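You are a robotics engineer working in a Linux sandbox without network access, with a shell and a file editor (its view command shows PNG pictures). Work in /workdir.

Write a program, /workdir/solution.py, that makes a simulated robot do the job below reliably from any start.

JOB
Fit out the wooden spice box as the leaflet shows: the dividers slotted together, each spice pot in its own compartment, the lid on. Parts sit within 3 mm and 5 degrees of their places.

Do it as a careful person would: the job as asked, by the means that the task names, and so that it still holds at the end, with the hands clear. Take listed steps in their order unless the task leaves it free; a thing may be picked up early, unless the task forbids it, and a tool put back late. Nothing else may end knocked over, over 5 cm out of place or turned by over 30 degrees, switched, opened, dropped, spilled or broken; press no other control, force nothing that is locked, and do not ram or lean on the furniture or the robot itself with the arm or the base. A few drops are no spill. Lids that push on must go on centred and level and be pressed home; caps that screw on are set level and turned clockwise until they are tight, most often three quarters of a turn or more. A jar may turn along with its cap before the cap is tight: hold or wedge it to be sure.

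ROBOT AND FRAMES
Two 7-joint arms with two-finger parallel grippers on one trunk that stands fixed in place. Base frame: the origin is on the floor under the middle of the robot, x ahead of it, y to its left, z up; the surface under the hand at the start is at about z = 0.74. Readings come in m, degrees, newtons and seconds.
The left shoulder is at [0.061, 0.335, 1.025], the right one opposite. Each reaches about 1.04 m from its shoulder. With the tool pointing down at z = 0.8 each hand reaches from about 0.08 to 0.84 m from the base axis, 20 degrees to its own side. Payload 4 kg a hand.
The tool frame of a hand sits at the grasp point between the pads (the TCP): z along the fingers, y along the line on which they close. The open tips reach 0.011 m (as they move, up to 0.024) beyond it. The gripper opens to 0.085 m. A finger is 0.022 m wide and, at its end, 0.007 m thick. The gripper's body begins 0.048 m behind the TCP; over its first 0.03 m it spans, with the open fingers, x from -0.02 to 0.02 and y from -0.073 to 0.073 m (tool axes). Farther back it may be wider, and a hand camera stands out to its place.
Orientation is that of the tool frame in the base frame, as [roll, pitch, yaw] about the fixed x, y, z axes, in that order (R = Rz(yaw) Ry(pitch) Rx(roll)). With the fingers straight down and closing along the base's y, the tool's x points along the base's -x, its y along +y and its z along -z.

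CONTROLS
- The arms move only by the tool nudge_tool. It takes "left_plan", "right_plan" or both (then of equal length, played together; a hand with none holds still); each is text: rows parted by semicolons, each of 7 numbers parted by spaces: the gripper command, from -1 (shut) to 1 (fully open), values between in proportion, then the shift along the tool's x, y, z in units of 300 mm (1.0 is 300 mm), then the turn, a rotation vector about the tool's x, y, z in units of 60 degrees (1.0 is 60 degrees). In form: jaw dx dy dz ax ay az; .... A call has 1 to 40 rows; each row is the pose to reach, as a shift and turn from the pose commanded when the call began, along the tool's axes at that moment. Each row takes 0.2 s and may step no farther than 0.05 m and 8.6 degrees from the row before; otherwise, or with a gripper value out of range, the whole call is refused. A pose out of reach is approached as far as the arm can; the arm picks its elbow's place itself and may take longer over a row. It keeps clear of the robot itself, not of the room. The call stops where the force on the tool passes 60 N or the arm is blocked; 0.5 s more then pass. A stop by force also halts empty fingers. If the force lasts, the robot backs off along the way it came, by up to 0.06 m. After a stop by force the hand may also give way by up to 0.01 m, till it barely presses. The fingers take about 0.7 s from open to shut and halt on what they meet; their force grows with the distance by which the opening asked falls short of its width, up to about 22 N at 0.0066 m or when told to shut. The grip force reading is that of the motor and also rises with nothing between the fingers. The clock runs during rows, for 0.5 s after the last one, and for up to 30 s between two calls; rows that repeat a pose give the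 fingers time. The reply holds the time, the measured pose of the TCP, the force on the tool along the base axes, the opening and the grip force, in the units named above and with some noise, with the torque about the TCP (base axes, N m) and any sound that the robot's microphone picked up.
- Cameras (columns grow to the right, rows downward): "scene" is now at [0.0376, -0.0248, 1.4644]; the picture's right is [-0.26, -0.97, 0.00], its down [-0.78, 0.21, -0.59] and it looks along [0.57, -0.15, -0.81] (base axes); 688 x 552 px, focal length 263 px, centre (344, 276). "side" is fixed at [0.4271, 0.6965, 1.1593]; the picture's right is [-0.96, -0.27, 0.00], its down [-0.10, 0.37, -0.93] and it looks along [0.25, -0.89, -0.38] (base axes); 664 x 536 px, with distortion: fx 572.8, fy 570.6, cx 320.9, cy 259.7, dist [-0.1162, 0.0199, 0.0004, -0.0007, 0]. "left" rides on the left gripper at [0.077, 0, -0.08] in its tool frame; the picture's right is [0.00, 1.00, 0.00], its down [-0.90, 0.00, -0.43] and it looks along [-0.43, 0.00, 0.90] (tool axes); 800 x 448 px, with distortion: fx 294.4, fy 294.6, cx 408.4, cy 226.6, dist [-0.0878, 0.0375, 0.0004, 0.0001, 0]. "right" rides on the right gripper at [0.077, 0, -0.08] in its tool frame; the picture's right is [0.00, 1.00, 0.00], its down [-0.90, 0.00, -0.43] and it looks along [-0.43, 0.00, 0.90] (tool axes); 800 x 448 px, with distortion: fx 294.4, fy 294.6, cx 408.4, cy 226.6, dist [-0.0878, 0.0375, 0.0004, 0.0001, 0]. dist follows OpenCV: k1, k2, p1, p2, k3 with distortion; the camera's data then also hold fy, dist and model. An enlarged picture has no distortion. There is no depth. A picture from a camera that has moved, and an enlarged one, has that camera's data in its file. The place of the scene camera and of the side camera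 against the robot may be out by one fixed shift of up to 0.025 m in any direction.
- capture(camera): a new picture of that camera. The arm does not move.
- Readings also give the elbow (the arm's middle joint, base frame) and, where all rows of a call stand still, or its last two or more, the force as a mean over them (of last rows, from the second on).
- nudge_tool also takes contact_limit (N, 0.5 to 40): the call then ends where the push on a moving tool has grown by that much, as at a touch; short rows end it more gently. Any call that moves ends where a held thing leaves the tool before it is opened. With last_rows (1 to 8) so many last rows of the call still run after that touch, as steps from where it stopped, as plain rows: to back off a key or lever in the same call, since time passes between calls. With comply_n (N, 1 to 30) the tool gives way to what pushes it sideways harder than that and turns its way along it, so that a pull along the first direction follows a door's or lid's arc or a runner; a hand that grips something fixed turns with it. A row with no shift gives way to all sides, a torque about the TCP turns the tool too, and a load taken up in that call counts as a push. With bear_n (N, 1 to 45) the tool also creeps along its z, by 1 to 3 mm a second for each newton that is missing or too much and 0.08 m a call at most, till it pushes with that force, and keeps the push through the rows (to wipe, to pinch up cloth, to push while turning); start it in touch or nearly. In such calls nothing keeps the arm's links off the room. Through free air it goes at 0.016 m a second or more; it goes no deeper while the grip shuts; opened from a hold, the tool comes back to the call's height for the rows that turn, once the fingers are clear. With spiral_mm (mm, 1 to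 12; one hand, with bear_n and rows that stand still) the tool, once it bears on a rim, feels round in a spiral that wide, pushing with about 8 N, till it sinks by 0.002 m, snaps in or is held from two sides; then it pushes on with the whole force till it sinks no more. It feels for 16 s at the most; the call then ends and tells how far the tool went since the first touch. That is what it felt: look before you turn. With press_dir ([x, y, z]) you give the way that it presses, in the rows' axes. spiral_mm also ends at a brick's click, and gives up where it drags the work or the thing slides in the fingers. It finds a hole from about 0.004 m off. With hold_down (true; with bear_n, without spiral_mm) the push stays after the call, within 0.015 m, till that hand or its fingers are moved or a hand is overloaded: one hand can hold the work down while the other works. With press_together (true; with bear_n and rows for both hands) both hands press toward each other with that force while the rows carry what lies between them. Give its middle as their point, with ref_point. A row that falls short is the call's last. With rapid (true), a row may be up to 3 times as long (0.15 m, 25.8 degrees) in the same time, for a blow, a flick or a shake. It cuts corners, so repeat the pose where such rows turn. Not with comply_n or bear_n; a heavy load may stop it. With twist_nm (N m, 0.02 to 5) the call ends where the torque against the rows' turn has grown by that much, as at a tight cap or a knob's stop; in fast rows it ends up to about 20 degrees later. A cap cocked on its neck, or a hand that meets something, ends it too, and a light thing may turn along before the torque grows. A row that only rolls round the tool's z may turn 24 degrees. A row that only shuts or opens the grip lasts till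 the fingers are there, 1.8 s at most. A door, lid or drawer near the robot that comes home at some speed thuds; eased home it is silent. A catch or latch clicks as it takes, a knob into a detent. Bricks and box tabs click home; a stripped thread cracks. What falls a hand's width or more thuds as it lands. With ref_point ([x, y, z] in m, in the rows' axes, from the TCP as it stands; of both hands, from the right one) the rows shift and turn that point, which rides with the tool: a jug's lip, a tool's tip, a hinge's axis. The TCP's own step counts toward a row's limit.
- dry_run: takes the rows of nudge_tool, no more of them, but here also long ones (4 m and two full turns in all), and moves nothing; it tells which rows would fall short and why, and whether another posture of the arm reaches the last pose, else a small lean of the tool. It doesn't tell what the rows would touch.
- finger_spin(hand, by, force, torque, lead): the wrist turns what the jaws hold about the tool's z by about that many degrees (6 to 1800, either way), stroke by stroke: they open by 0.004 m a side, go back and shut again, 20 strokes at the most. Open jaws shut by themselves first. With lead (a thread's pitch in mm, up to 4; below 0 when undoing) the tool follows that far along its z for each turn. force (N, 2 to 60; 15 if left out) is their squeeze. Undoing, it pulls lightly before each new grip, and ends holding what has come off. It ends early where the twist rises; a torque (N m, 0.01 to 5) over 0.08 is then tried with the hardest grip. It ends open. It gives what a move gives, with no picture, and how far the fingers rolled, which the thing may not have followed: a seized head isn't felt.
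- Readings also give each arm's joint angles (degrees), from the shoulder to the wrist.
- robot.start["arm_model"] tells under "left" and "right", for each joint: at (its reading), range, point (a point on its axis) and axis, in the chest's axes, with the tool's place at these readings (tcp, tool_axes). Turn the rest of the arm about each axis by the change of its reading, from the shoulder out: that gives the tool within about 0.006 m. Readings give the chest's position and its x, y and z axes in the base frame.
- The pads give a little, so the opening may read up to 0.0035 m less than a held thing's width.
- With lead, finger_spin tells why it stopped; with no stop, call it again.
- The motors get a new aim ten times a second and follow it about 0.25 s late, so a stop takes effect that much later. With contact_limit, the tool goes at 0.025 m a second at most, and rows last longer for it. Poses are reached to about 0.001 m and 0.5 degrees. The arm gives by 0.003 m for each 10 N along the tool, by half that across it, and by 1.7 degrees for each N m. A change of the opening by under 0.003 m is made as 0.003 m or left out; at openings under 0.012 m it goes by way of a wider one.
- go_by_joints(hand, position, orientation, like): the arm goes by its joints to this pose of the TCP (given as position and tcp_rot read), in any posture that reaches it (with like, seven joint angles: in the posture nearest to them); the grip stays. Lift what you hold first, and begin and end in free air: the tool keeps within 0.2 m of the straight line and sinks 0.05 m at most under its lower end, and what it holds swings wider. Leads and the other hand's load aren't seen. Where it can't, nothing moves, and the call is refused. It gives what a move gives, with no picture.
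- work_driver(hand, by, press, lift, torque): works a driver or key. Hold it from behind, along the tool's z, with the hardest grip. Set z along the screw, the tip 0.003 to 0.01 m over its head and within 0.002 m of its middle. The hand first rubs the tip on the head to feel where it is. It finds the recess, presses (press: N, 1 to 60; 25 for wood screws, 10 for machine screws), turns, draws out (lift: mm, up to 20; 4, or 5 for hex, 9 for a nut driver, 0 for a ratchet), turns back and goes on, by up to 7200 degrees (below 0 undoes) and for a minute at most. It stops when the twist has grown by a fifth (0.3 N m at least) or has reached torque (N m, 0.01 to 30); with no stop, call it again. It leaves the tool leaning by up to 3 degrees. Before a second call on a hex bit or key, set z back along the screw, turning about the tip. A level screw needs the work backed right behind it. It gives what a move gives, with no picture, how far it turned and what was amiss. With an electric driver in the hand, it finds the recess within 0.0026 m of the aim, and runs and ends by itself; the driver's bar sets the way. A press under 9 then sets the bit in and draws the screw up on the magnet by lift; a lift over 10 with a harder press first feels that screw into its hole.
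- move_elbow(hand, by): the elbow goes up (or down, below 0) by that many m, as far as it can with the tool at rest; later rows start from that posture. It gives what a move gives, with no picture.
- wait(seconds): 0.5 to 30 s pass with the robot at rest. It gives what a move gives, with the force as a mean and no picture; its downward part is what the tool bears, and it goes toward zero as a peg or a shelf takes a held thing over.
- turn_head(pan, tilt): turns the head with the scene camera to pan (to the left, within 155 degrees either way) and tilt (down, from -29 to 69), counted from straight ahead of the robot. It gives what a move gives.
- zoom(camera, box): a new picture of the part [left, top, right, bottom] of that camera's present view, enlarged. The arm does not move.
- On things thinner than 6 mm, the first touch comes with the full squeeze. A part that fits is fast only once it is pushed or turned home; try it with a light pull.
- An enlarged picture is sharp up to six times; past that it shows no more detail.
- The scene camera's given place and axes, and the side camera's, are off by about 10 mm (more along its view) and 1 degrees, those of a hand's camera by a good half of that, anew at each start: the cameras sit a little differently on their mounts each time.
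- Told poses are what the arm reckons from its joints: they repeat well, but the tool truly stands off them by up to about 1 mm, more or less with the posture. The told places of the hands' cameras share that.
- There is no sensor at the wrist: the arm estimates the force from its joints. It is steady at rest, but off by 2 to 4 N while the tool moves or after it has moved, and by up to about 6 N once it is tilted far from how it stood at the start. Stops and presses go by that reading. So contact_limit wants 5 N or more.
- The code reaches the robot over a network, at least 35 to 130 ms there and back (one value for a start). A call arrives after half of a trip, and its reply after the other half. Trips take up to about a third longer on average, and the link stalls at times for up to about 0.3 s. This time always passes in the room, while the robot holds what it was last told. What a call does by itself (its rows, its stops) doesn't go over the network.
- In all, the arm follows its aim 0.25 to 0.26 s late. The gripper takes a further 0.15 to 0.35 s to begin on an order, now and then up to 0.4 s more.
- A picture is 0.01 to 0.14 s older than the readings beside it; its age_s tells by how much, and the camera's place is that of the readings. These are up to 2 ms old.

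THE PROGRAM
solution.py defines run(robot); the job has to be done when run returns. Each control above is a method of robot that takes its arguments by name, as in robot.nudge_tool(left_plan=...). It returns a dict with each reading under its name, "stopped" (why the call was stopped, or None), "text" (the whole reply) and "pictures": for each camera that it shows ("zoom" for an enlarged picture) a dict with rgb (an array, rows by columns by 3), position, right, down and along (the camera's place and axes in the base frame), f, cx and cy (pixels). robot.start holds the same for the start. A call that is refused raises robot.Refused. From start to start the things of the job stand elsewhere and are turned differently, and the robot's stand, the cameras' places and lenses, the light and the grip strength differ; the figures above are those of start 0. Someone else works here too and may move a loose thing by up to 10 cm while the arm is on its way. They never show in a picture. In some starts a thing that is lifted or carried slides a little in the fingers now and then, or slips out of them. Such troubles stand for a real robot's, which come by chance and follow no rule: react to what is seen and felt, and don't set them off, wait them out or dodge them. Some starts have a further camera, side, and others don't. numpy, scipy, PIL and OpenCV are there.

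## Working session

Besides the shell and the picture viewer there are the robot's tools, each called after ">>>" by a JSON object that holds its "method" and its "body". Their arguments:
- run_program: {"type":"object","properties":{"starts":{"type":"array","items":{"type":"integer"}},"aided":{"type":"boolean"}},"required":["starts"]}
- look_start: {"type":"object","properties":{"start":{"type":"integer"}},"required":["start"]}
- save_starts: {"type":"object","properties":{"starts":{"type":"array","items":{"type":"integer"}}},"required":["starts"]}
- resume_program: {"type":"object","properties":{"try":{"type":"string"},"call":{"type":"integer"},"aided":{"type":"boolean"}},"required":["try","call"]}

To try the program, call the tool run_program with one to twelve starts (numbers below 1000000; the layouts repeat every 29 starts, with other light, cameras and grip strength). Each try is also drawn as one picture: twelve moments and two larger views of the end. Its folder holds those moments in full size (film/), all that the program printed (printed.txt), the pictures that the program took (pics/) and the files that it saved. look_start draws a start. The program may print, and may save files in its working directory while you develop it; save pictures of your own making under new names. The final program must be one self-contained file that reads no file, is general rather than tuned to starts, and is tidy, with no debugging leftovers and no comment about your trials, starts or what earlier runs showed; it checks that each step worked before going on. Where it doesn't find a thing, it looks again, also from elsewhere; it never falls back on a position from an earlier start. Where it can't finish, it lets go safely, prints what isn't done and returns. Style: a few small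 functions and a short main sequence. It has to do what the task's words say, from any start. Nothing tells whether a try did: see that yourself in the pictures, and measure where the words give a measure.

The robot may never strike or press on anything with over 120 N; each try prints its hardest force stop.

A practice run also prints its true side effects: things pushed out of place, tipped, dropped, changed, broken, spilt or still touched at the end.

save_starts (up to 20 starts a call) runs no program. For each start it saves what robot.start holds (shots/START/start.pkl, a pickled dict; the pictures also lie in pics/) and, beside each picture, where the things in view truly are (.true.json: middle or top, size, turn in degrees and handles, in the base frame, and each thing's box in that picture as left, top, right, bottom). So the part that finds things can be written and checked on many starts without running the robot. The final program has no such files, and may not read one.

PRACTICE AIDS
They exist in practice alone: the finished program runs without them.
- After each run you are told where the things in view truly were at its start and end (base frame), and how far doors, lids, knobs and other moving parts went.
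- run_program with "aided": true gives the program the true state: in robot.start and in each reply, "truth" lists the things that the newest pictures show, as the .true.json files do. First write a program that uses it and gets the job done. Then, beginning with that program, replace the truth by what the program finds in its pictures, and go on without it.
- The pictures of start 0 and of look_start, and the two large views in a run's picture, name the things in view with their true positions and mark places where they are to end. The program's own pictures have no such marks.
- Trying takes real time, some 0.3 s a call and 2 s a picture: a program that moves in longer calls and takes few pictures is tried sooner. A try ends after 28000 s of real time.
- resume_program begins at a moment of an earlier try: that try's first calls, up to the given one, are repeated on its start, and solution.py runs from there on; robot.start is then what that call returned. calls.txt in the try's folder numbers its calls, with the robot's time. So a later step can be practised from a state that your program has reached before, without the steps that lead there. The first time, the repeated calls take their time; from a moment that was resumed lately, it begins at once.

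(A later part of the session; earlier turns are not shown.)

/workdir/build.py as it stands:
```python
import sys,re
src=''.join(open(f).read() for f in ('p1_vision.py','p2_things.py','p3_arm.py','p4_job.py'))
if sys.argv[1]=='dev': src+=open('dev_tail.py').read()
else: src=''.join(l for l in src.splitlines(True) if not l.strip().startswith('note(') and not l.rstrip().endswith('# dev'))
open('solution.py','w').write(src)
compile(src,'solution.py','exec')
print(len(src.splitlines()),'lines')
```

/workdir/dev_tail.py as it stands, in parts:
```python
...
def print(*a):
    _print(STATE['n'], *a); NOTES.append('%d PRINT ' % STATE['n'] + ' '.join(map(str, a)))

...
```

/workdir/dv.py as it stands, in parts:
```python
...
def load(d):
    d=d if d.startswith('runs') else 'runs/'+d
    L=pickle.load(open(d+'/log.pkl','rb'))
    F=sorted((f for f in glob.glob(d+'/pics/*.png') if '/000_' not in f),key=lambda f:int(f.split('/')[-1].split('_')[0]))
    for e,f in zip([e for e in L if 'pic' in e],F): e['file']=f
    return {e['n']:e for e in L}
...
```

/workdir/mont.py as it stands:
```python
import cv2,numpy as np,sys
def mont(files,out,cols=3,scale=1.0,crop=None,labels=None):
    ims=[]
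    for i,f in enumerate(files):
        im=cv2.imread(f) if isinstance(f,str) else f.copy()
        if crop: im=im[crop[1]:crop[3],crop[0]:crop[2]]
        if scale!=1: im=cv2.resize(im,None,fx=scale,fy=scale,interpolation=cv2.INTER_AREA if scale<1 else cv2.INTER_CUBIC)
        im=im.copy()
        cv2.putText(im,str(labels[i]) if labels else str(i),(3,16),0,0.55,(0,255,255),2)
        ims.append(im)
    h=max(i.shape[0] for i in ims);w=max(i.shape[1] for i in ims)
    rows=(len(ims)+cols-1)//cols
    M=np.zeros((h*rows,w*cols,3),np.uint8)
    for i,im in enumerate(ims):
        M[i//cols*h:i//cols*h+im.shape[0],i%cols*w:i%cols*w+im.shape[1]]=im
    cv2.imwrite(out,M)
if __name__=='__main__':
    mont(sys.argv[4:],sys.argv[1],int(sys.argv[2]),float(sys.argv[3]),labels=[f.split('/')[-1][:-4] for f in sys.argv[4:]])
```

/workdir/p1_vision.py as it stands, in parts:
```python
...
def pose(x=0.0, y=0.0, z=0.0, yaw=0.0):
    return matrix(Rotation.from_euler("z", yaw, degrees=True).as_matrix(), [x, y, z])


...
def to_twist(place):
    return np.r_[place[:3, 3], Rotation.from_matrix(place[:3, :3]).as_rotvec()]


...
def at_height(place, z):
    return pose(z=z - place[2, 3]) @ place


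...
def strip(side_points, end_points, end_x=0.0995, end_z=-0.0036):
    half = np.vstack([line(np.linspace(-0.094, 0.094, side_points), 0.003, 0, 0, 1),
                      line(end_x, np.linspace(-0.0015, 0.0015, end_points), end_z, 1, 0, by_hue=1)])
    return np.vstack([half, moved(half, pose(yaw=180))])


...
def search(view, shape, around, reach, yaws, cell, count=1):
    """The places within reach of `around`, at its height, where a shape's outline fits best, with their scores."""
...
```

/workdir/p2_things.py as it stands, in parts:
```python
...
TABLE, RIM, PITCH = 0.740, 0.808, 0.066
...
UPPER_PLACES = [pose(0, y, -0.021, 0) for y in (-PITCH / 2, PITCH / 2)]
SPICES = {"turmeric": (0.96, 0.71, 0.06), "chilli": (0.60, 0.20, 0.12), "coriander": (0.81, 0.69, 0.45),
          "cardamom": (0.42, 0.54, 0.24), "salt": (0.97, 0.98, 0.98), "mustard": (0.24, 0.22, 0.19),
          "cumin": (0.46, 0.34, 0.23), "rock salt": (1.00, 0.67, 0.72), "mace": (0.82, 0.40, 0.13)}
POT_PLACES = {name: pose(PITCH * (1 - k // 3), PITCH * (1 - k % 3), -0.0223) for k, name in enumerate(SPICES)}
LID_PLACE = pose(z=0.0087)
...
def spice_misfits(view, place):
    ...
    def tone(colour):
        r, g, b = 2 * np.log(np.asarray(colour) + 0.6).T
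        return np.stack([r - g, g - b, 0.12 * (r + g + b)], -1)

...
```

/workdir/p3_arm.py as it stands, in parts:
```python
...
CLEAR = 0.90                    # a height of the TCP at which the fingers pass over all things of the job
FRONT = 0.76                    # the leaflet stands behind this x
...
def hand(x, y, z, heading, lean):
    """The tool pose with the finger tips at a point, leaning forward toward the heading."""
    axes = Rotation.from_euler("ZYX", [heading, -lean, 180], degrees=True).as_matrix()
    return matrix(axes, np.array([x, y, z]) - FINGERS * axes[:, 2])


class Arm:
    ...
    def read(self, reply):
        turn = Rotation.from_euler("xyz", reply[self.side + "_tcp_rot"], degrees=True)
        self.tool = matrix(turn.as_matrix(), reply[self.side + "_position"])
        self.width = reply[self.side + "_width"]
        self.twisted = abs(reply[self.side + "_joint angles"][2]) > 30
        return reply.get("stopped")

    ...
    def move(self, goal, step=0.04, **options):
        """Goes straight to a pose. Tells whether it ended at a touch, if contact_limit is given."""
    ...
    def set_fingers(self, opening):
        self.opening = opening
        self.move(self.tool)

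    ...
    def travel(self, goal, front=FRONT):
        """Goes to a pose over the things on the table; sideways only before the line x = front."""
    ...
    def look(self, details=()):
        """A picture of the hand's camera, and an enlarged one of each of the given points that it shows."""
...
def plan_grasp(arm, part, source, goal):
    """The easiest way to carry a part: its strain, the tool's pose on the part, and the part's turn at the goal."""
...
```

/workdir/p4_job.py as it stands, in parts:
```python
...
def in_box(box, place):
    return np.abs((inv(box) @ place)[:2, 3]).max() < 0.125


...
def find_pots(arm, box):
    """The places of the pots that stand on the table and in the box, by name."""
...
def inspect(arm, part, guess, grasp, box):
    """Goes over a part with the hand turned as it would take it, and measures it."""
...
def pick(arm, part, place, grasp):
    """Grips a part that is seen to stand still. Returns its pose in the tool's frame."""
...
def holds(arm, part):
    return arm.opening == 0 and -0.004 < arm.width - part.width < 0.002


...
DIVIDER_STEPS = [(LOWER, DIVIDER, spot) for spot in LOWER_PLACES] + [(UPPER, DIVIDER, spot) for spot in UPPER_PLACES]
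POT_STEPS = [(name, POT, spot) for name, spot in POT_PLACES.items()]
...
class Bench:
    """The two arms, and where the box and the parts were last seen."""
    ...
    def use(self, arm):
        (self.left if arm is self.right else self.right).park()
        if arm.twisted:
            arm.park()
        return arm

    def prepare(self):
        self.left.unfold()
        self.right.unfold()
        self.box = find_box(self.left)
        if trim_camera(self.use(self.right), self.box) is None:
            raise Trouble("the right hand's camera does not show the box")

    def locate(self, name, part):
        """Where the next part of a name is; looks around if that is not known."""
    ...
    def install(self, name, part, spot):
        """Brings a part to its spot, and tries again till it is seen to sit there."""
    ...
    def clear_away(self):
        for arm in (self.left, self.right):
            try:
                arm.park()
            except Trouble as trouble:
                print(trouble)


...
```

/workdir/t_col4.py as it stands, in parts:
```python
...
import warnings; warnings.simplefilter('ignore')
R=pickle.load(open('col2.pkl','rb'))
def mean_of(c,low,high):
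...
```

```bash
cd /workdir && cat > t_col5.py <<'E'
from dv import *
import warnings,itertools; warnings.simplefilter('ignore')
R=[r for r in pickle.load(open('col2.pkl','rb')) if not r['inside'] and r['score']>.4]
def mean_of(c,low,high):
    c=c.reshape(-1,3);c=c[np.isfinite(c[:,0])]
    return c[np.argsort(c.min(1))][int(low*len(c)):int(high*len(c))+1].mean(0).astype(float)
names=list(SPICES)
Y=np.array([names.index(r['name']) for r in R]);run=np.array([r['run'] for r in R])
for (tl,th),(nr,lo,hi) in itertools.product(((.05,.3),(.1,.5)),((3,.6,.9),(5,.6,.9),(8,.6,.9),(15,.75,.9))):
  X=np.array([mean_of(r['top'],tl,th)/mean_of(r['white'][:nr],lo,hi) for r in R])
  ref=np.array([np.median(X[Y==k],0) for k in range(9)]).round(2)
  for off,wb in((.1,.2),(.35,.2),(.6,.12),(.6,.2)):
    def tone(c):
        r,g,b=np.log(np.asarray(c)+off).T*(0.5+off)/0.6
        return np.stack([r-g,(g-b)*(.7 if off<.2 else 1),wb*(r+g+b)],-1)
    D=norm(tone(X)[:,None]-tone(ref),axis=2);own=D[np.arange(len(Y)),Y]
    # worst-case pair swap margins with single sightings within a run
    worst=[];neg=0;tot=0
    for u in set(run):
        m=run==u
        for a,b in itertools.combinations(range(9),2):
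            A,B=D[m&(Y==a)],D[m&(Y==b)]
            if len(A) and len(B):
                g=(A[:,b]-A[:,a])[:,None]+(B[:,a]-B[:,b])[None]
                worst.append((g.min(),names[a],names[b]));neg+=(g<.1).sum();tot+=g.size
    worst.sort()
    print(tl,nr,off,wb,'err',(D.argmin(1)!=Y).sum(),'own99 %.2f max %.2f'%(np.percentile(own,99),own.max()),neg,[(round(w[0],2),w[1][:3],w[2][:3]) for w in worst[:4]])
E
python3 t_col5.py | sed 's/np.float64//g'
```

```text
0.05 3 0.1 0.2 err 2 own99 0.28 max 0.52 0 [((0.16), 'cor', 'cum'), ((0.16), 'cor', 'cum'), ((0.21), 'mus', 'cum'), ((0.21), 'mus', 'cum')]
0.05 3 0.35 0.2 err 1 own99 0.26 max 0.41 0 [((0.16), 'cor', 'cum'), ((0.17), 'cor', 'cum'), ((0.17), 'cor', 'cum'), ((0.17), 'mus', 'cum')]
0.05 3 0.6 0.12 err 6 own99 0.25 max 0.34 12 [((0.08), 'cor', 'cum'), ((0.09), 'cor', 'cum'), ((0.14), 'cor', 'cum'), ((0.14), 'cor', 'cum')]
0.05 3 0.6 0.2 err 2 own99 0.27 max 0.34 0 [((0.16), 'cor', 'cum'), ((0.16), 'cor', 'cum'), ((0.17), 'cor', 'cum'), ((0.17), 'mus', 'cum')]
0.05 5 0.1 0.2 err 3 own99 0.27 max 0.52 0 [((0.17), 'cor', 'cum'), ((0.18), 'cor', 'cum'), ((0.18), 'cor', 'cum'), ((0.18), 'cor', 'cum')]
0.05 5 0.35 0.2 err 1 own99 0.27 max 0.41 0 [((0.12), 'cor', 'cum'), ((0.13), 'cor', 'cum'), ((0.18), 'cor', 'cum'), ((0.18), 'cor', 'cum')]
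0.05 5 0.6 0.12 err 3 own99 0.26 max 0.34 61 [((0.04), 'cor', 'cum'), ((0.05), 'cor', 'cum'), ((0.14), 'cor', 'cum'), ((0.14), 'cor', 'cum')]
0.05 5 0.6 0.2 err 1 own99 0.27 max 0.34 0 [((0.11), 'cor', 'cum'), ((0.12), 'cor', 'cum'), ((0.18), 'cor', 'cum'), ((0.18), 'cor', 'cum')]
0.05 8 0.1 0.2 err 5 own99 0.26 max 0.48 0 [((0.18), 'cor', 'cum'), ((0.18), 'cor', 'cum'), ((0.19), 'mus', 'cum'), ((0.2), 'cor', 'cum')]
0.05 8 0.35 0.2 err 3 own99 0.28 max 0.37 0 [((0.19), 'cor', 'cum'), ((0.19), 'cor', 'cum'), ((0.21), 'cor', 'cum'), ((0.21), 'cor', 'cum')]
0.05 8 0.6 0.12 err 1 own99 0.27 max 0.34 1 [((0.1), 'cor', 'cum'), ((0.1), 'cor', 'cum'), ((0.15), 'cor', 'cum'), ((0.16), 'cor', 'cum')]
0.05 8 0.6 0.2 err 3 own99 0.29 max 0.35 0 [((0.19), 'cor', 'cum'), ((0.19), 'cor', 'cum'), ((0.2), 'cor', 'cum'), ((0.21), 'cor', 'cum')]
0.05 15 0.1 0.2 err 2 own99 0.26 max 0.49 0 [((0.13), 'mus', 'cum'), ((0.17), 'mus', 'cum'), ((0.18), 'cor', 'cum'), ((0.22), 'mus', 'cum')]
0.05 15 0.35 0.2 err 3 own99 0.29 max 0.38 0 [((0.16), 'mus', 'cum'), ((0.19), 'cor', 'cum'), ((0.2), 'mus', 'cum'), ((0.21), 'mus', 'cum')]
0.05 15 0.6 0.12 err 2 own99 0.27 max 0.36 0 [((0.16), 'cor', 'cum'), ((0.16), 'cor', 'cum'), ((0.18), 'cor', 'cum'), ((0.19), 'cor', 'cum')]
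0.05 15 0.6 0.2 err 3 own99 0.29 max 0.37 0 [((0.15), 'mus', 'cum'), ((0.19), 'cor', 'cum'), ((0.2), 'mus', 'cum'), ((0.2), 'mus', 'cum')]
0.1 3 0.1 0.2 err 17 own99 0.27 max 0.48 1 [((0.08), 'cor', 'mus'), ((0.13), 'mus', 'cum'), ((0.15), 'mus', 'cum'), ((0.16), 'cor', 'cum')]
0.1 3 0.35 0.2 err 6 own99 0.28 max 0.45 0 [((0.15), 'mus', 'cum'), ((0.16), 'cor', 'cum'), ((0.17), 'cor', 'cum'), ((0.17), 'cor', 'cum')]
0.1 3 0.6 0.12 err 5 own99 0.25 max 0.39 22 [((0.08), 'cor', 'cum'), ((0.09), 'cor', 'cum'), ((0.11), 'mus', 'cum'), ((0.15), 'cor', 'cum')]
0.1 3 0.6 0.2 err 6 own99 0.28 max 0.40 0 [((0.15), 'cor', 'cum'), ((0.16), 'mus', 'cum'), ((0.17), 'cor', 'cum'), ((0.17), 'cor', 'cum')]
0.1 5 0.1 0.2 err 19 own99 0.30 max 0.49 1 [((0.08), 'cor', 'mus'), ((0.13), 'mus', 'cum'), ((0.16), 'cor', 'mus'), ((0.16), 'mus', 'cum')]
0.1 5 0.35 0.2 err 6 own99 0.29 max 0.44 0 [((0.13), 'cor', 'cum'), ((0.14), 'cor', 'cum'), ((0.16), 'mus', 'cum'), ((0.18), 'cor', 'mus')]
0.1 5 0.6 0.12 err 5 own99 0.25 max 0.38 53 [((0.05), 'cor', 'cum'), ((0.06), 'cor', 'cum'), ((0.15), 'cor', 'cum'), ((0.16), 'cor', 'cum')]
0.1 5 0.6 0.2 err 7 own99 0.30 max 0.39 0 [((0.11), 'cor', 'cum'), ((0.13), 'cor', 'cum'), ((0.15), 'mus', 'cum'), ((0.18), 'cor', 'mus')]
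0.1 8 0.1 0.2 err 16 own99 0.30 max 0.49 4 [((0.05), 'cor', 'mus'), ((0.11), 'mus', 'cum'), ((0.13), 'cor', 'mus'), ((0.15), 'mus', 'cum')]
0.1 8 0.35 0.2 err 7 own99 0.29 max 0.44 0 [((0.13), 'mus', 'cum'), ((0.15), 'cor', 'mus'), ((0.18), 'mus', 'cum'), ((0.2), 'cor', 'cum')]
0.1 8 0.6 0.12 err 3 own99 0.25 max 0.37 0 [((0.12), 'cor', 'cum'), ((0.13), 'cor', 'cum'), ((0.17), 'cor', 'cum'), ((0.17), 'cor', 'cum')]
0.1 8 0.6 0.2 err 8 own99 0.30 max 0.39 0 [((0.12), 'mus', 'cum'), ((0.16), 'cor', 'mus'), ((0.18), 'mus', 'cum'), ((0.2), 'cor', 'cum')]
0.1 15 0.1 0.2 err 19 own99 0.30 max 0.46 56 [((0.04), 'cor', 'mus'), ((0.05), 'mus', 'cum'), ((0.1), 'mus', 'cum'), ((0.11), 'cor', 'mus')]
0.1 15 0.35 0.2 err 13 own99 0.29 max 0.45 26 [((0.08), 'mus', 'cum'), ((0.13), 'mus', 'cum'), ((0.14), 'cor', 'mus'), ((0.19), 'cor', 'cum')]
0.1 15 0.6 0.12 err 6 own99 0.27 max 0.37 0 [((0.15), 'mus', 'cum'), ((0.15), 'sal', 'mus'), ((0.17), 'cor', 'cum'), ((0.17), 'cor', 'cum')]
0.1 15 0.6 0.2 err 12 own99 0.31 max 0.39 41 [((0.07), 'mus', 'cum'), ((0.12), 'mus', 'cum'), ((0.15), 'cor', 'mus'), ((0.19), 'cor', 'cum')]
```

```bash
cd /workdir && python3 - <<'E'
from dv import *
R=[r for r in pickle.load(open('col2.pkl','rb')) if r['score']>.4]
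def mean_of(c,low,high):
    c=c.reshape(-1,3);c=c[np.isfinite(c[:,0])]
    return c[np.argsort(c.min(1))][int(low*len(c)):int(high*len(c))+1].mean(0).astype(float)
for n in SPICES:
    print(n,np.median([mean_of(r['top'],.05,.3)/mean_of(r['white'],.75,.9) for r in R if r['name']==n and not r['inside']],0).round(2))
E
python3 - <<'E'
s=open('/workdir/p2_things.py').read()
s=s.replace("r, g, b = 2 * np.log(np.asarray(colour) + 0.6).T\n        return np.stack([r - g, g - b, 0.12 * (r + g + b)], -1)","r, g, b = 1.4 * np.log(np.asarray(colour) + 0.35).T\n        return np.stack([r - g, g - b, 0.2 * (r + g + b)], -1)")
open('/workdir/p2_things.py','w').write(s)
E
cat > x_drop.py <<'E'

def _main(robot):
    b = Bench(robot)
    rng = np.random.default_rng(int(robot.start['left_position'][0] * 1e4))
    try:
        b.prepare()
        for step in DIVIDER_STEPS:
            b.install(*step)
        arm = b.right
        for k, (name, part, spot) in enumerate(POT_STEPS):
            try:
                place = b.locate(name, part)
                _, grasp, turn = plan_grasp(b.use(arm), part, place, b.box @ spot)
                place = inspect(arm, part, place, grasp, b.box)
                extra = 0.002 * rng.integers(1, 5) if k < 2 else 0
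                hold = pick(arm, part, place, pose(z=extra) @ grasp)
                goal = at_height(b.box @ spot @ turn, RIM + 0.015) @ inv(hold @ pose(z=-part.hang))
                try:
                    arm.move(at_height(arm.tool, goal[2, 3]), step=0.02)
                finally:
                    NOTES.append('%d LIFT %s extra %.3f holds %s' % (STATE['n'], name, extra, holds(arm, part)))
                if arm.tool[0, 3] > FRONT: arm.move(pose(x=FRONT - arm.tool[0, 3]) @ arm.tool)
                twist = to_twist(inv(arm.tool) @ goal)
                count = int(max(norm(twist[:3]) / 0.04, norm(twist[3:]) / 0.13)) + 1
                at = rng.integers(0, max(count - 1, 1))
                rows = ["%.4f " % (-1 if i < at else -0.2) + " ".join("%.5f" % v for v in twist / np.repeat([0.3, np.pi / 3], 3) * min((i + 1) / count, 1)) for i in range(min(at + 4, count + 2))]
                arm.opening = 0.034
                arm.read(robot.nudge_tool(right_plan="; ".join(rows)))
                dropped = arm.tool
                arm.opening = 0.085
                arm.travel(hand(min(dropped[0, 3], 0.72), dropped[1, 3], 1.0, -10, 28))
                arm.look()
                t = [t for t in STATE['truth'] if t['name'] == name + ' pot']
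                if not t:
                    find_pots(arm, b.box)
                    t = [t for e in LOG[-13:] for t in e.get('truth', []) if t['name'] == name + ' pot']
                NOTES.append('%d DROP %s row %d/%d at %s -> %s inbox %s' % (STATE['n'], name, at, count, dropped[:3, 3].round(3), t[:1], (inv(b.box) @ pose(*t[0]['centre']))[:2, 3].round(3) if t else None))
                if not t: continue
                c = t[0]['centre']
                if t[0]['tilt'] > 3 or abs(t[0]['foot_top_z'][0] - 0.745) > 0.008:
                    for dx, dy, h in ((-0.03, 0.05, 0), (-0.03, -0.05, -20), (-0.09, 0, 0), (0.02, 0, -10)):
                        arm.travel(hand(min(c[0] + dx, FRONT), max(c[1] + dy, -0.36), 0.92, h, 28)); arm.look()
                    b.seen.pop(name)
                    continue
                b.seen[name] = [pose(c[0], c[1], t[0]['foot_top_z'][0] + 0.0367)]
                if in_box(b.box, b.seen[name][0]): continue
                b.install(name, part, spot)
            except Trouble as trouble:
                print(name, trouble)
                arm.set_fingers(0.03); arm.move(at_height(arm.tool, CLEAR))
        find_pots(b.use(arm), b.box)
    except Trouble as trouble:
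        print(trouble)
    b.clear_away()
E
```

```text
turmeric [0.97 0.72 0.13]
chilli [0.72 0.24 0.18]
coriander [0.77 0.65 0.43]
cardamom [0.4  0.53 0.24]
salt [0.91 0.91 0.89]
mustard [0.27 0.25 0.22]
cumin [0.46 0.35 0.25]
rock salt [0.93 0.64 0.67]
mace [0.9  0.43 0.17]
```

```bash
cd /workdir && python3 - <<'E'
import re
s=open('p2_things.py').read()
a=s.index('SPICES = {');b=s.index('POT_PLACES =')
s=s[:a]+'''SPICES = {"turmeric": (0.95, 0.70, 0.14), "chilli": (0.72, 0.24, 0.18), "coriander": (0.75, 0.63, 0.42),
          "cardamom": (0.40, 0.53, 0.24), "salt": (0.91, 0.91, 0.89), "mustard": (0.27, 0.25, 0.22),
          "cumin": (0.46, 0.35, 0.25), "rock salt": (0.93, 0.64, 0.67), "mace": (0.90, 0.43, 0.17)}
'''+s[b:]
open('p2_things.py','w').write(s)
E
python3 build.py dev && cat x_drop.py >> solution.py
```

```text
825 lines
```

>>> {"method": "run_program", "body": {"starts": [1,2,4,7,9,10,12,19], "aided": true}}

```text
start 1: the program ran to its end; ended at 914 s after 690 calls; force stops 0; side effects: none; picture: runs/017_start1/film.png
truly, at the start (base frame, m): spice box middle [0.663, 0.039, 0.774], turned -91.0 degrees; slotted divider middle [0.519, 0.307, 0.77], turned -83.0 degrees; slotted divider middle [0.553, 0.311, 0.77], turned -83.0 degrees; slotted divider middle [0.587, 0.316, 0.77], turned -83.0 degrees; slotted divider middle [0.62, 0.32, 0.77], turned -83.0 degrees; turmeric pot middle [0.743, -0.248, 0.765], turned 35.0 degrees; chilli pot middle [0.571, -0.134, 0.765], turned -155.0 degrees; coriander pot middle [0.654, -0.203, 0.765], turned -10.0 degrees; cardamom pot middle [0.564, -0.261, 0.765], turned 81.0 degrees; salt pot middle [0.597, -0.438, 0.765], turned 6.0 degrees; mustard pot middle [0.669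, -0.352, 0.765], turned 79.0 degrees; cumin pot middle [0.363, -0.207, 0.765], turned 7.0 degrees; rock salt pot middle [0.752, -0.156, 0.765], turned 137.0 degrees; mace pot middle [0.461, 0.081, 0.765], turned 79.0 degrees; glazed lid middle [0.859, 0.289, 0.758], turned -85.0 degrees; divider rest middle [0.57, 0.314, 0.752], turned -83.0 degrees
truly, at the end (base frame, m): spice box middle [0.664, 0.041, 0.774], turned -91.0 degrees; slotted divider middle [0.663, 0.008, 0.768], turned -1.0 degrees; slotted divider middle [0.696, 0.04, 0.768], turned -91.0 degrees; slotted divider middle [0.664, 0.074, 0.768], turned -1.0 degrees; slotted divider middle [0.631, 0.041, 0.768], turned -91.0 degrees; turmeric pot middle [0.732, 0.111, 0.782], turned 33.0 degrees; chilli pot middle [0.733, 0.041, 0.783], turned -175.0 degrees; coriander pot middle [0.729, -0.021, 0.782], turned -3.0 degrees; cardamom pot middle [0.594, 0.044, 0.775], turned 94.0 degrees; salt pot middle [0.663, 0.045, 0.783], turned 21.0 degrees; mustard pot middle [0.663, -0.026, 0.774], turned 99.0 degrees; cumin pot middle [0.604, 0.11, 0.78], turned 58.0 degrees; rock salt pot middle [0.683, -0.094, 0.765], turned 141.0 degrees; mace pot middle [0.597, -0.022, 0.774], turned 65.0 degrees; glazed lid middle [0.859, 0.289, 0.758], turned -85.0 degrees; divider rest middle [0.569, 0.313, 0.752], turned -83.0 degrees
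386 rock salt: it does not go home
410 rock salt: it does not go home
433 rock salt: it does not go home
455 rock salt: it does not go home
484 rock salt: it does not go home
504 rock salt: it does not go home
527 rock salt: it does not go home
551 rock salt: it does not go home
573 rock salt: it does not go home
595 rock salt: it does not go home
618 rock salt: it does not go home
642 rock salt: it does not go home
642 rock salt the rock salt is not in its place
calls 690 robot s 913.8 real s 737

start 2: the program ran to its end; ended at 630 s after 486 calls; force stops 0; side effects: none; picture: runs/017_start2/film.png
truly, at the start (base frame, m): spice box middle [0.595, -0.077, 0.774], turned -91.0 degrees; slotted divider middle [0.425, 0.174, 0.77], turned -102.0 degrees; slotted divider middle [0.459, 0.167, 0.77], turned -102.0 degrees; slotted divider middle [0.492, 0.16, 0.77], turned -102.0 degrees; slotted divider middle [0.525, 0.153, 0.77], turned -102.0 degrees; turmeric pot middle [0.44, -0.518, 0.765], turned 83.0 degrees; chilli pot middle [0.441, -0.308, 0.765], turned 113.0 degrees; coriander pot middle [0.656, -0.274, 0.765], turned 145.0 degrees; cardamom pot middle [0.708, -0.51, 0.765], turned 176.0 degrees; salt pot middle [0.358, -0.417, 0.765], turned -154.0 degrees; mustard pot middle [0.692, -0.405, 0.765], turned 176.0 degrees; cumin pot middle [0.379, -0.199, 0.765], turned 6.0 degrees; rock salt pot middle [0.749, 0.004, 0.765], turned -178.0 degrees; mace pot middle [0.589, -0.384, 0.765], turned -166.0 degrees; glazed lid middle [0.777, 0.191, 0.758], turned -165.0 degrees; divider rest middle [0.475, 0.164, 0.752], turned -102.0 degrees
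truly, at the end (base frame, m): spice box middle [0.595, -0.077, 0.774], turned -91.0 degrees; slotted divider middle [0.596, -0.043, 0.768], turned -1.0 degrees; slotted divider middle [0.562, -0.076, 0.768], turned -91.0 degrees; slotted divider middle [0.595, -0.109, 0.768], turned -1.0 degrees; slotted divider middle [0.628, -0.077, 0.768], turned -91.0 degrees; turmeric pot middle [0.444, -0.523, 0.765], turned 83.0 degrees; chilli pot middle [0.598, -0.139, 0.783], turned 156.0 degrees; coriander pot middle [0.659, -0.144, 0.774], turned 153.0 degrees; cardamom pot middle [0.596, -0.01, 0.774], turned -137.0 degrees; salt pot middle [0.55, -0.116, 0.812], turned -79.0 degrees; mustard pot middle [0.616, -0.222, 0.766], turned 179.0 degrees; cumin pot middle [0.461, -0.065, 0.766], turned 89.0 degrees; rock salt pot middle [0.575, -0.06, 0.812], turned -179.0 degrees; mace pot middle [0.541, -0.21, 0.766], turned 180.0 degrees; glazed lid middle [0.777, 0.191, 0.758], turned -165.0 degrees; green mould lid middle [0.5, 0.39, 0.75], turned -90.0 degrees
58 divider with its slots up: it slid in the fingers
83 divider with its slots up: it slid in the fingers
107 divider with its slots up: it slid in the fingers
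248 turmeric the grip missed
calls 486 robot s 629.5 real s 469

start 4: the program ran to its end; ended at 836 s after 639 calls; force stops 0; side effects: none; picture: runs/017_start4/film.png
truly, at the start (base frame, m): spice box middle [0.532, -0.001, 0.774], turned -92.0 degrees; slotted divider middle [0.573, 0.249, 0.77], turned -83.0 degrees; slotted divider middle [0.606, 0.253, 0.77], turned -83.0 degrees; slotted divider middle [0.64, 0.257, 0.77], turned -83.0 degrees; slotted divider middle [0.674, 0.262, 0.77], turned -83.0 degrees; turmeric pot middle [0.602, -0.277, 0.765], turned 106.0 degrees; chilli pot middle [0.748, -0.173, 0.765], turned 132.0 degrees; coriander pot middle [0.747, -0.089, 0.765], turned 173.0 degrees; cardamom pot middle [0.757, -0.391, 0.765], turned 96.0 degrees; salt pot middle [0.454, -0.286, 0.765], turned 173.0 degrees; mustard pot middle [0.648, -0.193, 0.765], turned -119.0 degrees; cumin pot middle [0.739, -0.275, 0.765], turned 164.0 degrees; rock salt pot middle [0.628, -0.439, 0.765], turned -88.0 degrees; mace pot middle [0.43, -0.415, 0.765], turned -136.0 degrees; glazed lid middle [0.866, 0.216, 0.758], turned -87.0 degrees; divider rest middle [0.623, 0.255, 0.752], turned -83.0 degrees
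truly, at the end (base frame, m): spice box middle [0.532, -0.001, 0.774], turned -92.0 degrees; slotted divider middle [0.53, -0.034, 0.768], turned -2.0 degrees; slotted divider middle [0.564, -0.002, 0.768], turned -92.0 degrees; slotted divider middle [0.532, 0.032, 0.768], turned -2.0 degrees; slotted divider middle [0.498, 0.0, 0.768], turned -92.0 degrees; turmeric pot middle [0.592, -0.061, 0.782], turned 110.0 degrees; chilli pot middle [0.704, -0.135, 0.765], turned 117.0 degrees; coriander pot middle [0.626, -0.061, 0.833], turned 159.0 degrees; cardamom pot middle [0.623, -0.272, 0.766], turned 55.0 degrees; salt pot middle [0.527, -0.061, 0.782], turned -58.0 degrees; mustard pot middle [0.598, -0.149, 0.765], turned -130.0 degrees; cumin pot middle [0.652, -0.15, 0.766], turned -166.0 degrees; rock salt pot middle [0.466, 0.0, 0.774], turned -49.0 degrees; mace pot middle [0.43, -0.415, 0.765], turned -136.0 degrees; glazed lid middle [0.866, 0.216, 0.758], turned -87.0 degrees; green mould lid middle [0.55, 0.44, 0.75], turned -90.0 degrees
202 chilli it has moved
318 mustard: it does not go home
341 mustard: it does not go home
372 mustard: it does not go home
394 mustard: it does not go home
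415 mustard: it does not go home
437 mustard: it does not go home
458 mustard: it does not go home
483 mustard: it does not go home
506 mustard: it does not go home
529 mustard: it does not go home
551 mustard: it does not go home
573 mustard: it does not go home
573 mustard the mustard is not in its place
635 mace the right arm stopped: stopped in row 9 (right hand): the arm was blocked (upper arm on something outside); the commanded pose is now the measured one
638 the right arm stopped: stopped in row 6 (right hand): the arm was blocked (upper arm on something outside); the commanded pose is now the measured one
639 the right arm stopped: stopped in row 4 (right hand): the arm was blocked (upper arm on something outside); the commanded pose is now the measured one
calls 639 robot s 835.9 real s 615

start 7: the program ran to its end; ended at 1324 s after 955 calls; force stops 0; side effects: none; picture: runs/017_start7/film.png
truly, at the start (base frame, m): spice box middle [0.593, 0.02, 0.774], turned -89.0 degrees; slotted divider middle [0.485, 0.245, 0.77], turned -73.0 degrees; slotted divider middle [0.518, 0.255, 0.77], turned -73.0 degrees; slotted divider middle [0.55, 0.265, 0.77], turned -73.0 degrees; slotted divider middle [0.583, 0.275, 0.77], turned -73.0 degrees; turmeric pot middle [0.494, -0.182, 0.765], turned 70.0 degrees; chilli pot middle [0.726, -0.14, 0.765], turned -82.0 degrees; coriander pot middle [0.376, -0.151, 0.765], turned 126.0 degrees; cardamom pot middle [0.589, -0.347, 0.765], turned 25.0 degrees; salt pot middle [0.363, -0.32, 0.765], turned -68.0 degrees; mustard pot middle [0.694, -0.289, 0.765], turned 147.0 degrees; cumin pot middle [0.607, -0.224, 0.765], turned 159.0 degrees; rock salt pot middle [0.376, -0.236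, 0.765], turned -98.0 degrees; mace pot middle [0.415, -0.038, 0.765], turned 51.0 degrees; glazed lid middle [0.803, 0.314, 0.758], turned 6.0 degrees; divider rest middle [0.534, 0.26, 0.752], turned -73.0 degrees
truly, at the end (base frame, m): spice box middle [0.594, 0.02, 0.774], turned -89.0 degrees; slotted divider middle [0.594, -0.013, 0.768], turned 1.0 degrees; slotted divider middle [0.627, 0.021, 0.768], turned -89.0 degrees; slotted divider middle [0.593, 0.053, 0.768], turned 1.0 degrees; slotted divider middle [0.561, 0.019, 0.768], turned -89.0 degrees; turmeric pot middle [0.597, 0.023, 0.783], turned 70.0 degrees; chilli pot middle [0.633, -0.148, 0.765], turned -85.0 degrees; coriander pot middle [0.661, -0.044, 0.774], turned 138.0 degrees; cardamom pot middle [0.597, -0.046, 0.775], turned 2.0 degrees; salt pot middle [0.514, -0.127, 0.765], turned -35.0 degrees; mustard pot middle [0.672, -0.21, 0.765], turned 161.0 degrees; cumin pot middle [0.546, 0.07, 0.812], turned -176.0 degrees; rock salt pot middle [0.529, 0.02, 0.774], turned -81.0 degrees; mace pot middle [0.454, -0.05, 0.766], turned 92.0 degrees; glazed lid middle [0.803, 0.314, 0.758], turned 6.0 degrees; divider rest middle [0.534, 0.26, 0.752], turned -73.0 degrees
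199 chilli it has moved
295 salt: it does not go home
317 salt: it does not go home
338 salt: it does not go home
363 salt: it does not go home
389 salt: it does not go home
409 salt: it does not go home
431 salt: it does not go home
451 salt: it does not go home
477 salt: it does not go home
501 salt: it does not go home
525 salt: it does not go home
550 salt: it does not go home
550 salt the salt is not in its place
590 mustard: it does not go home
613 mustard: it does not go home
636 mustard: it does not go home
659 mustard: it does not go home
682 mustard: it does not go home
708 mustard: it does not go home
732 mustard: it does not go home
757 mustard: it does not go home
789 mustard: it does not go home
813 mustard: it does not go home
836 mustard: it does not go home
861 mustard: it does not go home
861 mustard the mustard is not in its place
calls 955 robot s 1324.4 real s 1011

start 9: the program ran to its end; ended at 556 s after 403 calls; force stops 0; side effects: none; picture: runs/017_start9/film.png
truly, at the start (base frame, m): spice box middle [0.599, 0.016, 0.774], turned -95.0 degrees; slotted divider middle [0.43, 0.295, 0.77], turned -76.0 degrees; slotted divider middle [0.463, 0.303, 0.77], turned -76.0 degrees; slotted divider middle [0.496, 0.311, 0.77], turned -76.0 degrees; slotted divider middle [0.529, 0.319, 0.77], turned -76.0 degrees; turmeric pot middle [0.684, -0.247, 0.765], turned -8.0 degrees; chilli pot middle [0.657, -0.426, 0.765], turned -69.0 degrees; coriander pot middle [0.363, -0.256, 0.765], turned -35.0 degrees; cardamom pot middle [0.642, -0.341, 0.765], turned -155.0 degrees; salt pot middle [0.516, -0.43, 0.765], turned 37.0 degrees; mustard pot middle [0.553, -0.193, 0.765], turned 117.0 degrees; cumin pot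 middle [0.409, 0.073, 0.765], turned -118.0 degrees; rock salt pot middle [0.719, -0.156, 0.765], turned -103.0 degrees; mace pot middle [0.372, -0.146, 0.765], turned -173.0 degrees; glazed lid middle [0.841, 0.298, 0.758], turned -75.0 degrees; divider rest middle [0.479, 0.307, 0.752], turned -76.0 degrees
truly, at the end (base frame, m): spice box middle [0.599, 0.016, 0.774], turned -95.0 degrees; slotted divider middle [0.596, -0.017, 0.768], turned -5.0 degrees; slotted divider middle [0.632, 0.013, 0.768], turned -95.0 degrees; slotted divider middle [0.602, 0.049, 0.768], turned -5.0 degrees; slotted divider middle [0.566, 0.019, 0.768], turned -95.0 degrees; turmeric pot middle [0.687, -0.246, 0.765], turned -6.0 degrees; chilli pot middle [0.772, -0.248, 0.774], turned -59.0 degrees; coriander pot middle [0.353, -0.257, 0.765], turned -41.0 degrees; cardamom pot middle [0.642, -0.341, 0.765], turned -155.0 degrees; salt pot middle [0.516, -0.43, 0.765], turned 37.0 degrees; mustard pot middle [0.594, -0.049, 0.774], turned 120.0 degrees; cumin pot middle [0.399, 0.075, 0.765], turned -116.0 degrees; rock salt pot middle [0.727, -0.15, 0.765], turned -108.0 degrees; mace pot middle [0.435, -0.069, 0.766], turned -96.0 degrees; glazed lid middle [0.841, 0.298, 0.758], turned -75.0 degrees; divider rest middle [0.479, 0.307, 0.752], turned -76.0 degrees
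62 divider with its slots up: it slid in the fingers
147 divider with its slots down: it slid in the fingers
237 turmeric the grip missed
276 coriander the right arm stopped: stopped in row 4 (right hand): the held thing left the tool; the commanded pose is now the measured one
279 cardamom the right arm stopped: stopped in row 8 (right hand): the arm was blocked (upper arm on something outside); the commanded pose is now the measured one
282 salt the right arm stopped: stopped in row 7 (right hand): the arm was blocked (upper arm on something outside); the commanded pose is now the measured one
351 cumin the right arm stopped: stopped in row 4 (right hand): the held thing left the tool; the commanded pose is now the measured one
363 rock salt the right arm stopped: stopped in row 6 (right hand): the held thing left the tool; the commanded pose is now the measured one
calls 403 robot s 555.9 real s 409

start 10: the program ran to its end; ended at 618 s after 459 calls; force stops 0; side effects: none; picture: runs/017_start10/film.png
truly, at the start (base frame, m): spice box middle [0.613, -0.019, 0.774], turned -86.0 degrees; slotted divider middle [0.495, 0.228, 0.77], turned -99.0 degrees; slotted divider middle [0.528, 0.222, 0.77], turned -99.0 degrees; slotted divider middle [0.562, 0.217, 0.77], turned -99.0 degrees; slotted divider middle [0.596, 0.212, 0.77], turned -99.0 degrees; turmeric pot middle [0.304, -0.223, 0.765], turned -48.0 degrees; chilli pot middle [0.622, -0.343, 0.765], turned -170.0 degrees; coriander pot middle [0.544, -0.237, 0.765], turned -154.0 degrees; cardamom pot middle [0.77, -0.463, 0.765], turned 10.0 degrees; salt pot middle [0.683, -0.213, 0.765], turned 31.0 degrees; mustard pot middle [0.437, -0.222, 0.765], turned 128.0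 degrees; cumin pot middle [0.712, -0.306, 0.765], turned -105.0 degrees; rock salt pot middle [0.406, -0.073, 0.765], turned 86.0 degrees; mace pot middle [0.557, -0.454, 0.765], turned -85.0 degrees; glazed lid middle [0.767, 0.258, 0.758], turned -88.0 degrees; divider rest middle [0.545, 0.22, 0.752], turned -99.0 degrees
truly, at the end (base frame, m): spice box middle [0.613, -0.019, 0.774], turned -86.0 degrees; slotted divider middle [0.611, 0.014, 0.768], turned 4.0 degrees; slotted divider middle [0.58, -0.022, 0.768], turned -86.0 degrees; slotted divider middle [0.615, -0.052, 0.768], turned 4.0 degrees; slotted divider middle [0.645, -0.017, 0.768], turned -86.0 degrees; turmeric pot middle [0.551, -0.026, 0.775], turned 4.0 degrees; chilli pot middle [0.638, -0.217, 0.764], turned 119.0 degrees; coriander pot middle [0.683, -0.077, 0.783], turned -73.0 degrees; cardamom pot middle [0.662, -0.154, 0.764], turned 1.0 degrees; salt pot middle [0.694, -0.217, 0.765], turned 26.0 degrees; mustard pot middle [0.571, -0.269, 0.766], turned -160.0 degrees; cumin pot middle [0.687, -0.274, 0.774], turned -118.0 degrees; rock salt pot middle [0.477, -0.044, 0.766], turned 95.0 degrees; mace pot middle [0.552, -0.088, 0.774], turned -46.0 degrees; glazed lid middle [0.767, 0.258, 0.758], turned -88.0 degrees; green mould lid middle [0.5, 0.44, 0.75], turned -90.0 degrees
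122 divider with its slots down: it slid in the fingers
146 divider with its slots down: it slid in the fingers
178 divider with its slots down: it slid in the fingers
347 salt it is not where it should be
calls 459 robot s 618.2 real s 472

start 12: the program ran to its end; ended at 931 s after 667 calls; force stops 0; side effects: none; picture: runs/017_start12/film.png
truly, at the start (base frame, m): spice box middle [0.519, -0.028, 0.774], turned 89.0 degrees; slotted divider middle [0.458, 0.251, 0.77], turned -113.0 degrees; slotted divider middle [0.489, 0.237, 0.77], turned -113.0 degrees; slotted divider middle [0.52, 0.224, 0.77], turned -113.0 degrees; slotted divider middle [0.552, 0.21, 0.77], turned -113.0 degrees; turmeric pot middle [0.778, -0.414, 0.765], turned 174.0 degrees; chilli pot middle [0.697, -0.374, 0.765], turned -179.0 degrees; coriander pot middle [0.565, -0.478, 0.765], turned 99.0 degrees; cardamom pot middle [0.583, -0.385, 0.765], turned -55.0 degrees; salt pot middle [0.743, -0.264, 0.765], turned 118.0 degrees; mustard pot middle [0.612, -0.236, 0.765], turned 0.0 degrees; cumin pot middle [0.458, -0.37, 0.765], turned -45.0 degrees; rock salt pot middle [0.772, -0.014, 0.765], turned -13.0 degrees; mace pot middle [0.474, -0.275, 0.765], turned -118.0 degrees; glazed lid middle [0.881, 0.261, 0.758], turned 20.0 degrees; divider rest middle [0.505, 0.23, 0.752], turned -113.0 degrees
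truly, at the end (base frame, m): spice box middle [0.519, -0.028, 0.774], turned 89.0 degrees; slotted divider middle [0.52, 0.006, 0.768], turned -1.0 degrees; slotted divider middle [0.486, -0.028, 0.768], turned -91.0 degrees; slotted divider middle [0.519, -0.061, 0.768], turned -1.0 degrees; slotted divider middle [0.552, -0.028, 0.768], turned -91.0 degrees; turmeric pot middle [0.659, -0.126, 0.766], turned -113.0 degrees; chilli pot middle [0.581, -0.091, 0.783], turned -163.0 degrees; coriander pot middle [0.595, -0.289, 0.765], turned 99.0 degrees; cardamom pot middle [0.521, 0.038, 0.774], turned -30.0 degrees; salt pot middle [0.539, -0.05, 0.812], turned 153.0 degrees; mustard pot middle [0.558, -0.211, 0.766], turned -8.0 degrees; cumin pot middle [0.454, 0.038, 0.774], turned 21.0 degrees; rock salt pot middle [0.581, -0.03, 0.775], turned -100.0 degrees; mace pot middle [0.48, -0.258, 0.765], turned -118.0 degrees; glazed lid middle [0.881, 0.261, 0.758], turned 20.0 degrees; divider rest middle [0.507, 0.229, 0.752], turned -114.0 degrees
256 coriander: it does not go home
279 coriander: it does not go home
302 coriander: it does not go home
326 coriander: it does not go home
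350 coriander: it does not go home
374 coriander: it does not go home
397 coriander: it does not go home
418 coriander: it does not go home
442 coriander: it does not go home
463 coriander: it does not go home
487 coriander: it does not go home
509 coriander: it does not go home
509 coriander the coriander is not in its place
652 mace it is not where it should be
calls 667 robot s 931.3 real s 665

start 19: the program ran to its end; ended at 755 s after 602 calls; force stops 0; side effects: none; picture: runs/017_start19/film.png
truly, at the start (base frame, m): spice box middle [0.538, -0.07, 0.774], turned 81.0 degrees; slotted divider middle [0.524, 0.175, 0.77], turned -81.0 degrees; slotted divider middle [0.557, 0.18, 0.77], turned -81.0 degrees; slotted divider middle [0.591, 0.185, 0.77], turned -81.0 degrees; slotted divider middle [0.624, 0.19, 0.77], turned -81.0 degrees; turmeric pot middle [0.37, -0.211, 0.765], turned -175.0 degrees; chilli pot middle [0.702, -0.406, 0.765], turned -81.0 degrees; coriander pot middle [0.699, -0.493, 0.765], turned 155.0 degrees; cardamom pot middle [0.429, -0.441, 0.765], turned -157.0 degrees; salt pot middle [0.6, -0.444, 0.765], turned -100.0 degrees; mustard pot middle [0.762, -0.229, 0.765], turned 180.0 degrees; cumin pot middle [0.552, -0.334, 0.765], turned -84.0 degrees; rock salt pot middle [0.785, -0.001, 0.765], turned -76.0 degrees; mace pot middle [0.556, -0.248, 0.765], turned -64.0 degrees; glazed lid middle [0.813, 0.223, 0.758], turned 76.0 degrees; divider rest middle [0.574, 0.182, 0.752], turned -81.0 degrees
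truly, at the end (base frame, m): spice box middle [0.538, -0.07, 0.774], turned 81.0 degrees; slotted divider middle [0.532, -0.103, 0.768], turned -9.0 degrees; slotted divider middle [0.57, -0.076, 0.768], turned -99.0 degrees; slotted divider middle [0.543, -0.038, 0.768], turned -9.0 degrees; slotted divider middle [0.505, -0.065, 0.768], turned -99.0 degrees; turmeric pot middle [0.352, -0.211, 0.765], turned 105.0 degrees; chilli pot middle [0.603, -0.082, 0.774], turned -57.0 degrees; coriander pot middle [0.593, -0.145, 0.774], turned 176.0 degrees; cardamom pot middle [0.534, -0.073, 0.774], turned -96.0 degrees; salt pot middle [0.636, -0.36, 0.764], turned -132.0 degrees; mustard pot middle [0.664, -0.183, 0.766], turned -98.0 degrees; cumin pot middle [0.522, -0.106, 0.812], turned -86.0 degrees; rock salt pot middle [0.606, -0.012, 0.783], turned -58.0 degrees; mace pot middle [0.494, -0.199, 0.766], turned -9.0 degrees; glazed lid middle [0.813, 0.223, 0.758], turned 76.0 degrees; green mould lid middle [0.55, 0.39, 0.75], turned -90.0 degrees
64 divider with its slots up: it slid in the fingers
96 divider with its slots up: it slid in the fingers
119 divider with its slots up: it slid in the fingers
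149 divider with its slots up: it slid in the fingers
182 divider with its slots up: it slid in the fingers
216 divider with its slots up: it slid in the fingers
364 turmeric the right arm stopped: stopped in row 3 (right hand): the held thing left the tool; the commanded pose is now the measured one
388 chilli: it has moved
calls 602 robot s 755.0 real s 585
```

```bash
cd /workdir && python3 - <<'E'
import re,glob
for f in sorted(glob.glob('runs/017*/notes.txt')):
    o=[];lf=[]
    for l in open(f):
        if ' LIFT ' in l and 'extra 0.000' not in l: lf.append(l.split('extra')[1].strip())
        if ' DROP ' in l:
            m=re.search(r"(\d+) DROP (.*?) row.*'tilt': (\d+), 'foot_top_z': \[([\d.]+), ([\d.]+)\].*inbox \[(.*)\]",l)
            if not m: o.append('LOST');continue
            b=max(abs(float(x)) for x in m[6].split())
            o.append(f"{m[1]}:{m[2][:4]} {'B' if b<.11 else 'T'}{m[3]}/{m[4][1:]}")
    print(f[9:-10],lf,' | '.join(o))
E
grep -h "STOP\|trouble" runs/017_start9/notes.txt runs/017_start4/notes.txt | grep blocked | cut -c1-100
```

```text
start1 ['0.002 holds True', '0.002 holds True'] 186:turm B58/.738 | 210:chil B0/.787 | 232:cori B66/.743 | 253:card B0/.787 | 275:salt B53/.739 | 300:must T0/.74 | 337:cumi B72/.744 | 362:rock T0/.74 | 658:mace T0/.74
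start10 ['0.004 holds True', '0.002 holds True'] 268:turm B90/.739 | 291:chil T144/.727 | 314:cori B49/.746 | 337:card T144/.726 | 364:must T90/.731 | 385:cumi T57/.734 | 407:rock T90/.734 | 428:mace T0/.74
start12 ['0.002 holds True', '0.004 holds True'] 183:turm T90/.732 | 204:chil B61/.744 | 232:cori T0/.74 | 525:card T0/.74 | 559:salt B0/.787 | 582:must T90/.735 | 606:cumi T0/.74 | 642:rock B90/.745
start19 ['0.008 holds False', '0.004 holds True'] 382:chil T0/.74 | 440:cori T0/.74 | 472:card B0/.749 | 487:salt T144/.722 | 513:must T90/.731 | 535:cumi B0/.787 | 559:rock B60/.738 | 581:mace T90/.729
start2 ['0.002 holds True'] 274:chil B50/.739 | 304:cori T0/.74 | 339:card T0/.74 | 371:salt B0/.787 | 394:must T90/.739 | 416:cumi T90/.73 | 440:rock B0/.787 | 465:mace T90/.73
start4 ['0.006 holds True'] 189:turm B52/.741 | 219:cori B0/.808 | 242:card T90/.729 | 269:salt B63/.743 | 293:must T0/.74 | 590:cumi T90/.735 | 613:rock T0/.74
start7 ['0.002 holds True'] 186:turm B56/.743 | 217:cori T0/.74 | 249:card B90/.738 | 274:salt T0/.74 | 565:must T0/.74 | 879:cumi B0/.787 | 900:rock T0/.74 | 934:mace T90/.729
start9 ['0.004 holds True'] 257:chil T35/.732 | 305:must T0/.74 | 382:mace T90/.73
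279 STOP stopped in row 8 (right hand): the arm was blocked (upper arm on something outside); the co
282 STOP stopped in row 7 (right hand): the arm was blocked (upper arm on something outside); the co
635 STOP stopped in row 9 (right hand): the arm was blocked (upper arm on something outside); the co
638 STOP stopped in row 6 (right hand): the arm was blocked (upper arm on something outside); the co
639 STOP stopped in row 4 (right hand): the arm was blocked (upper arm on something outside); the co
```

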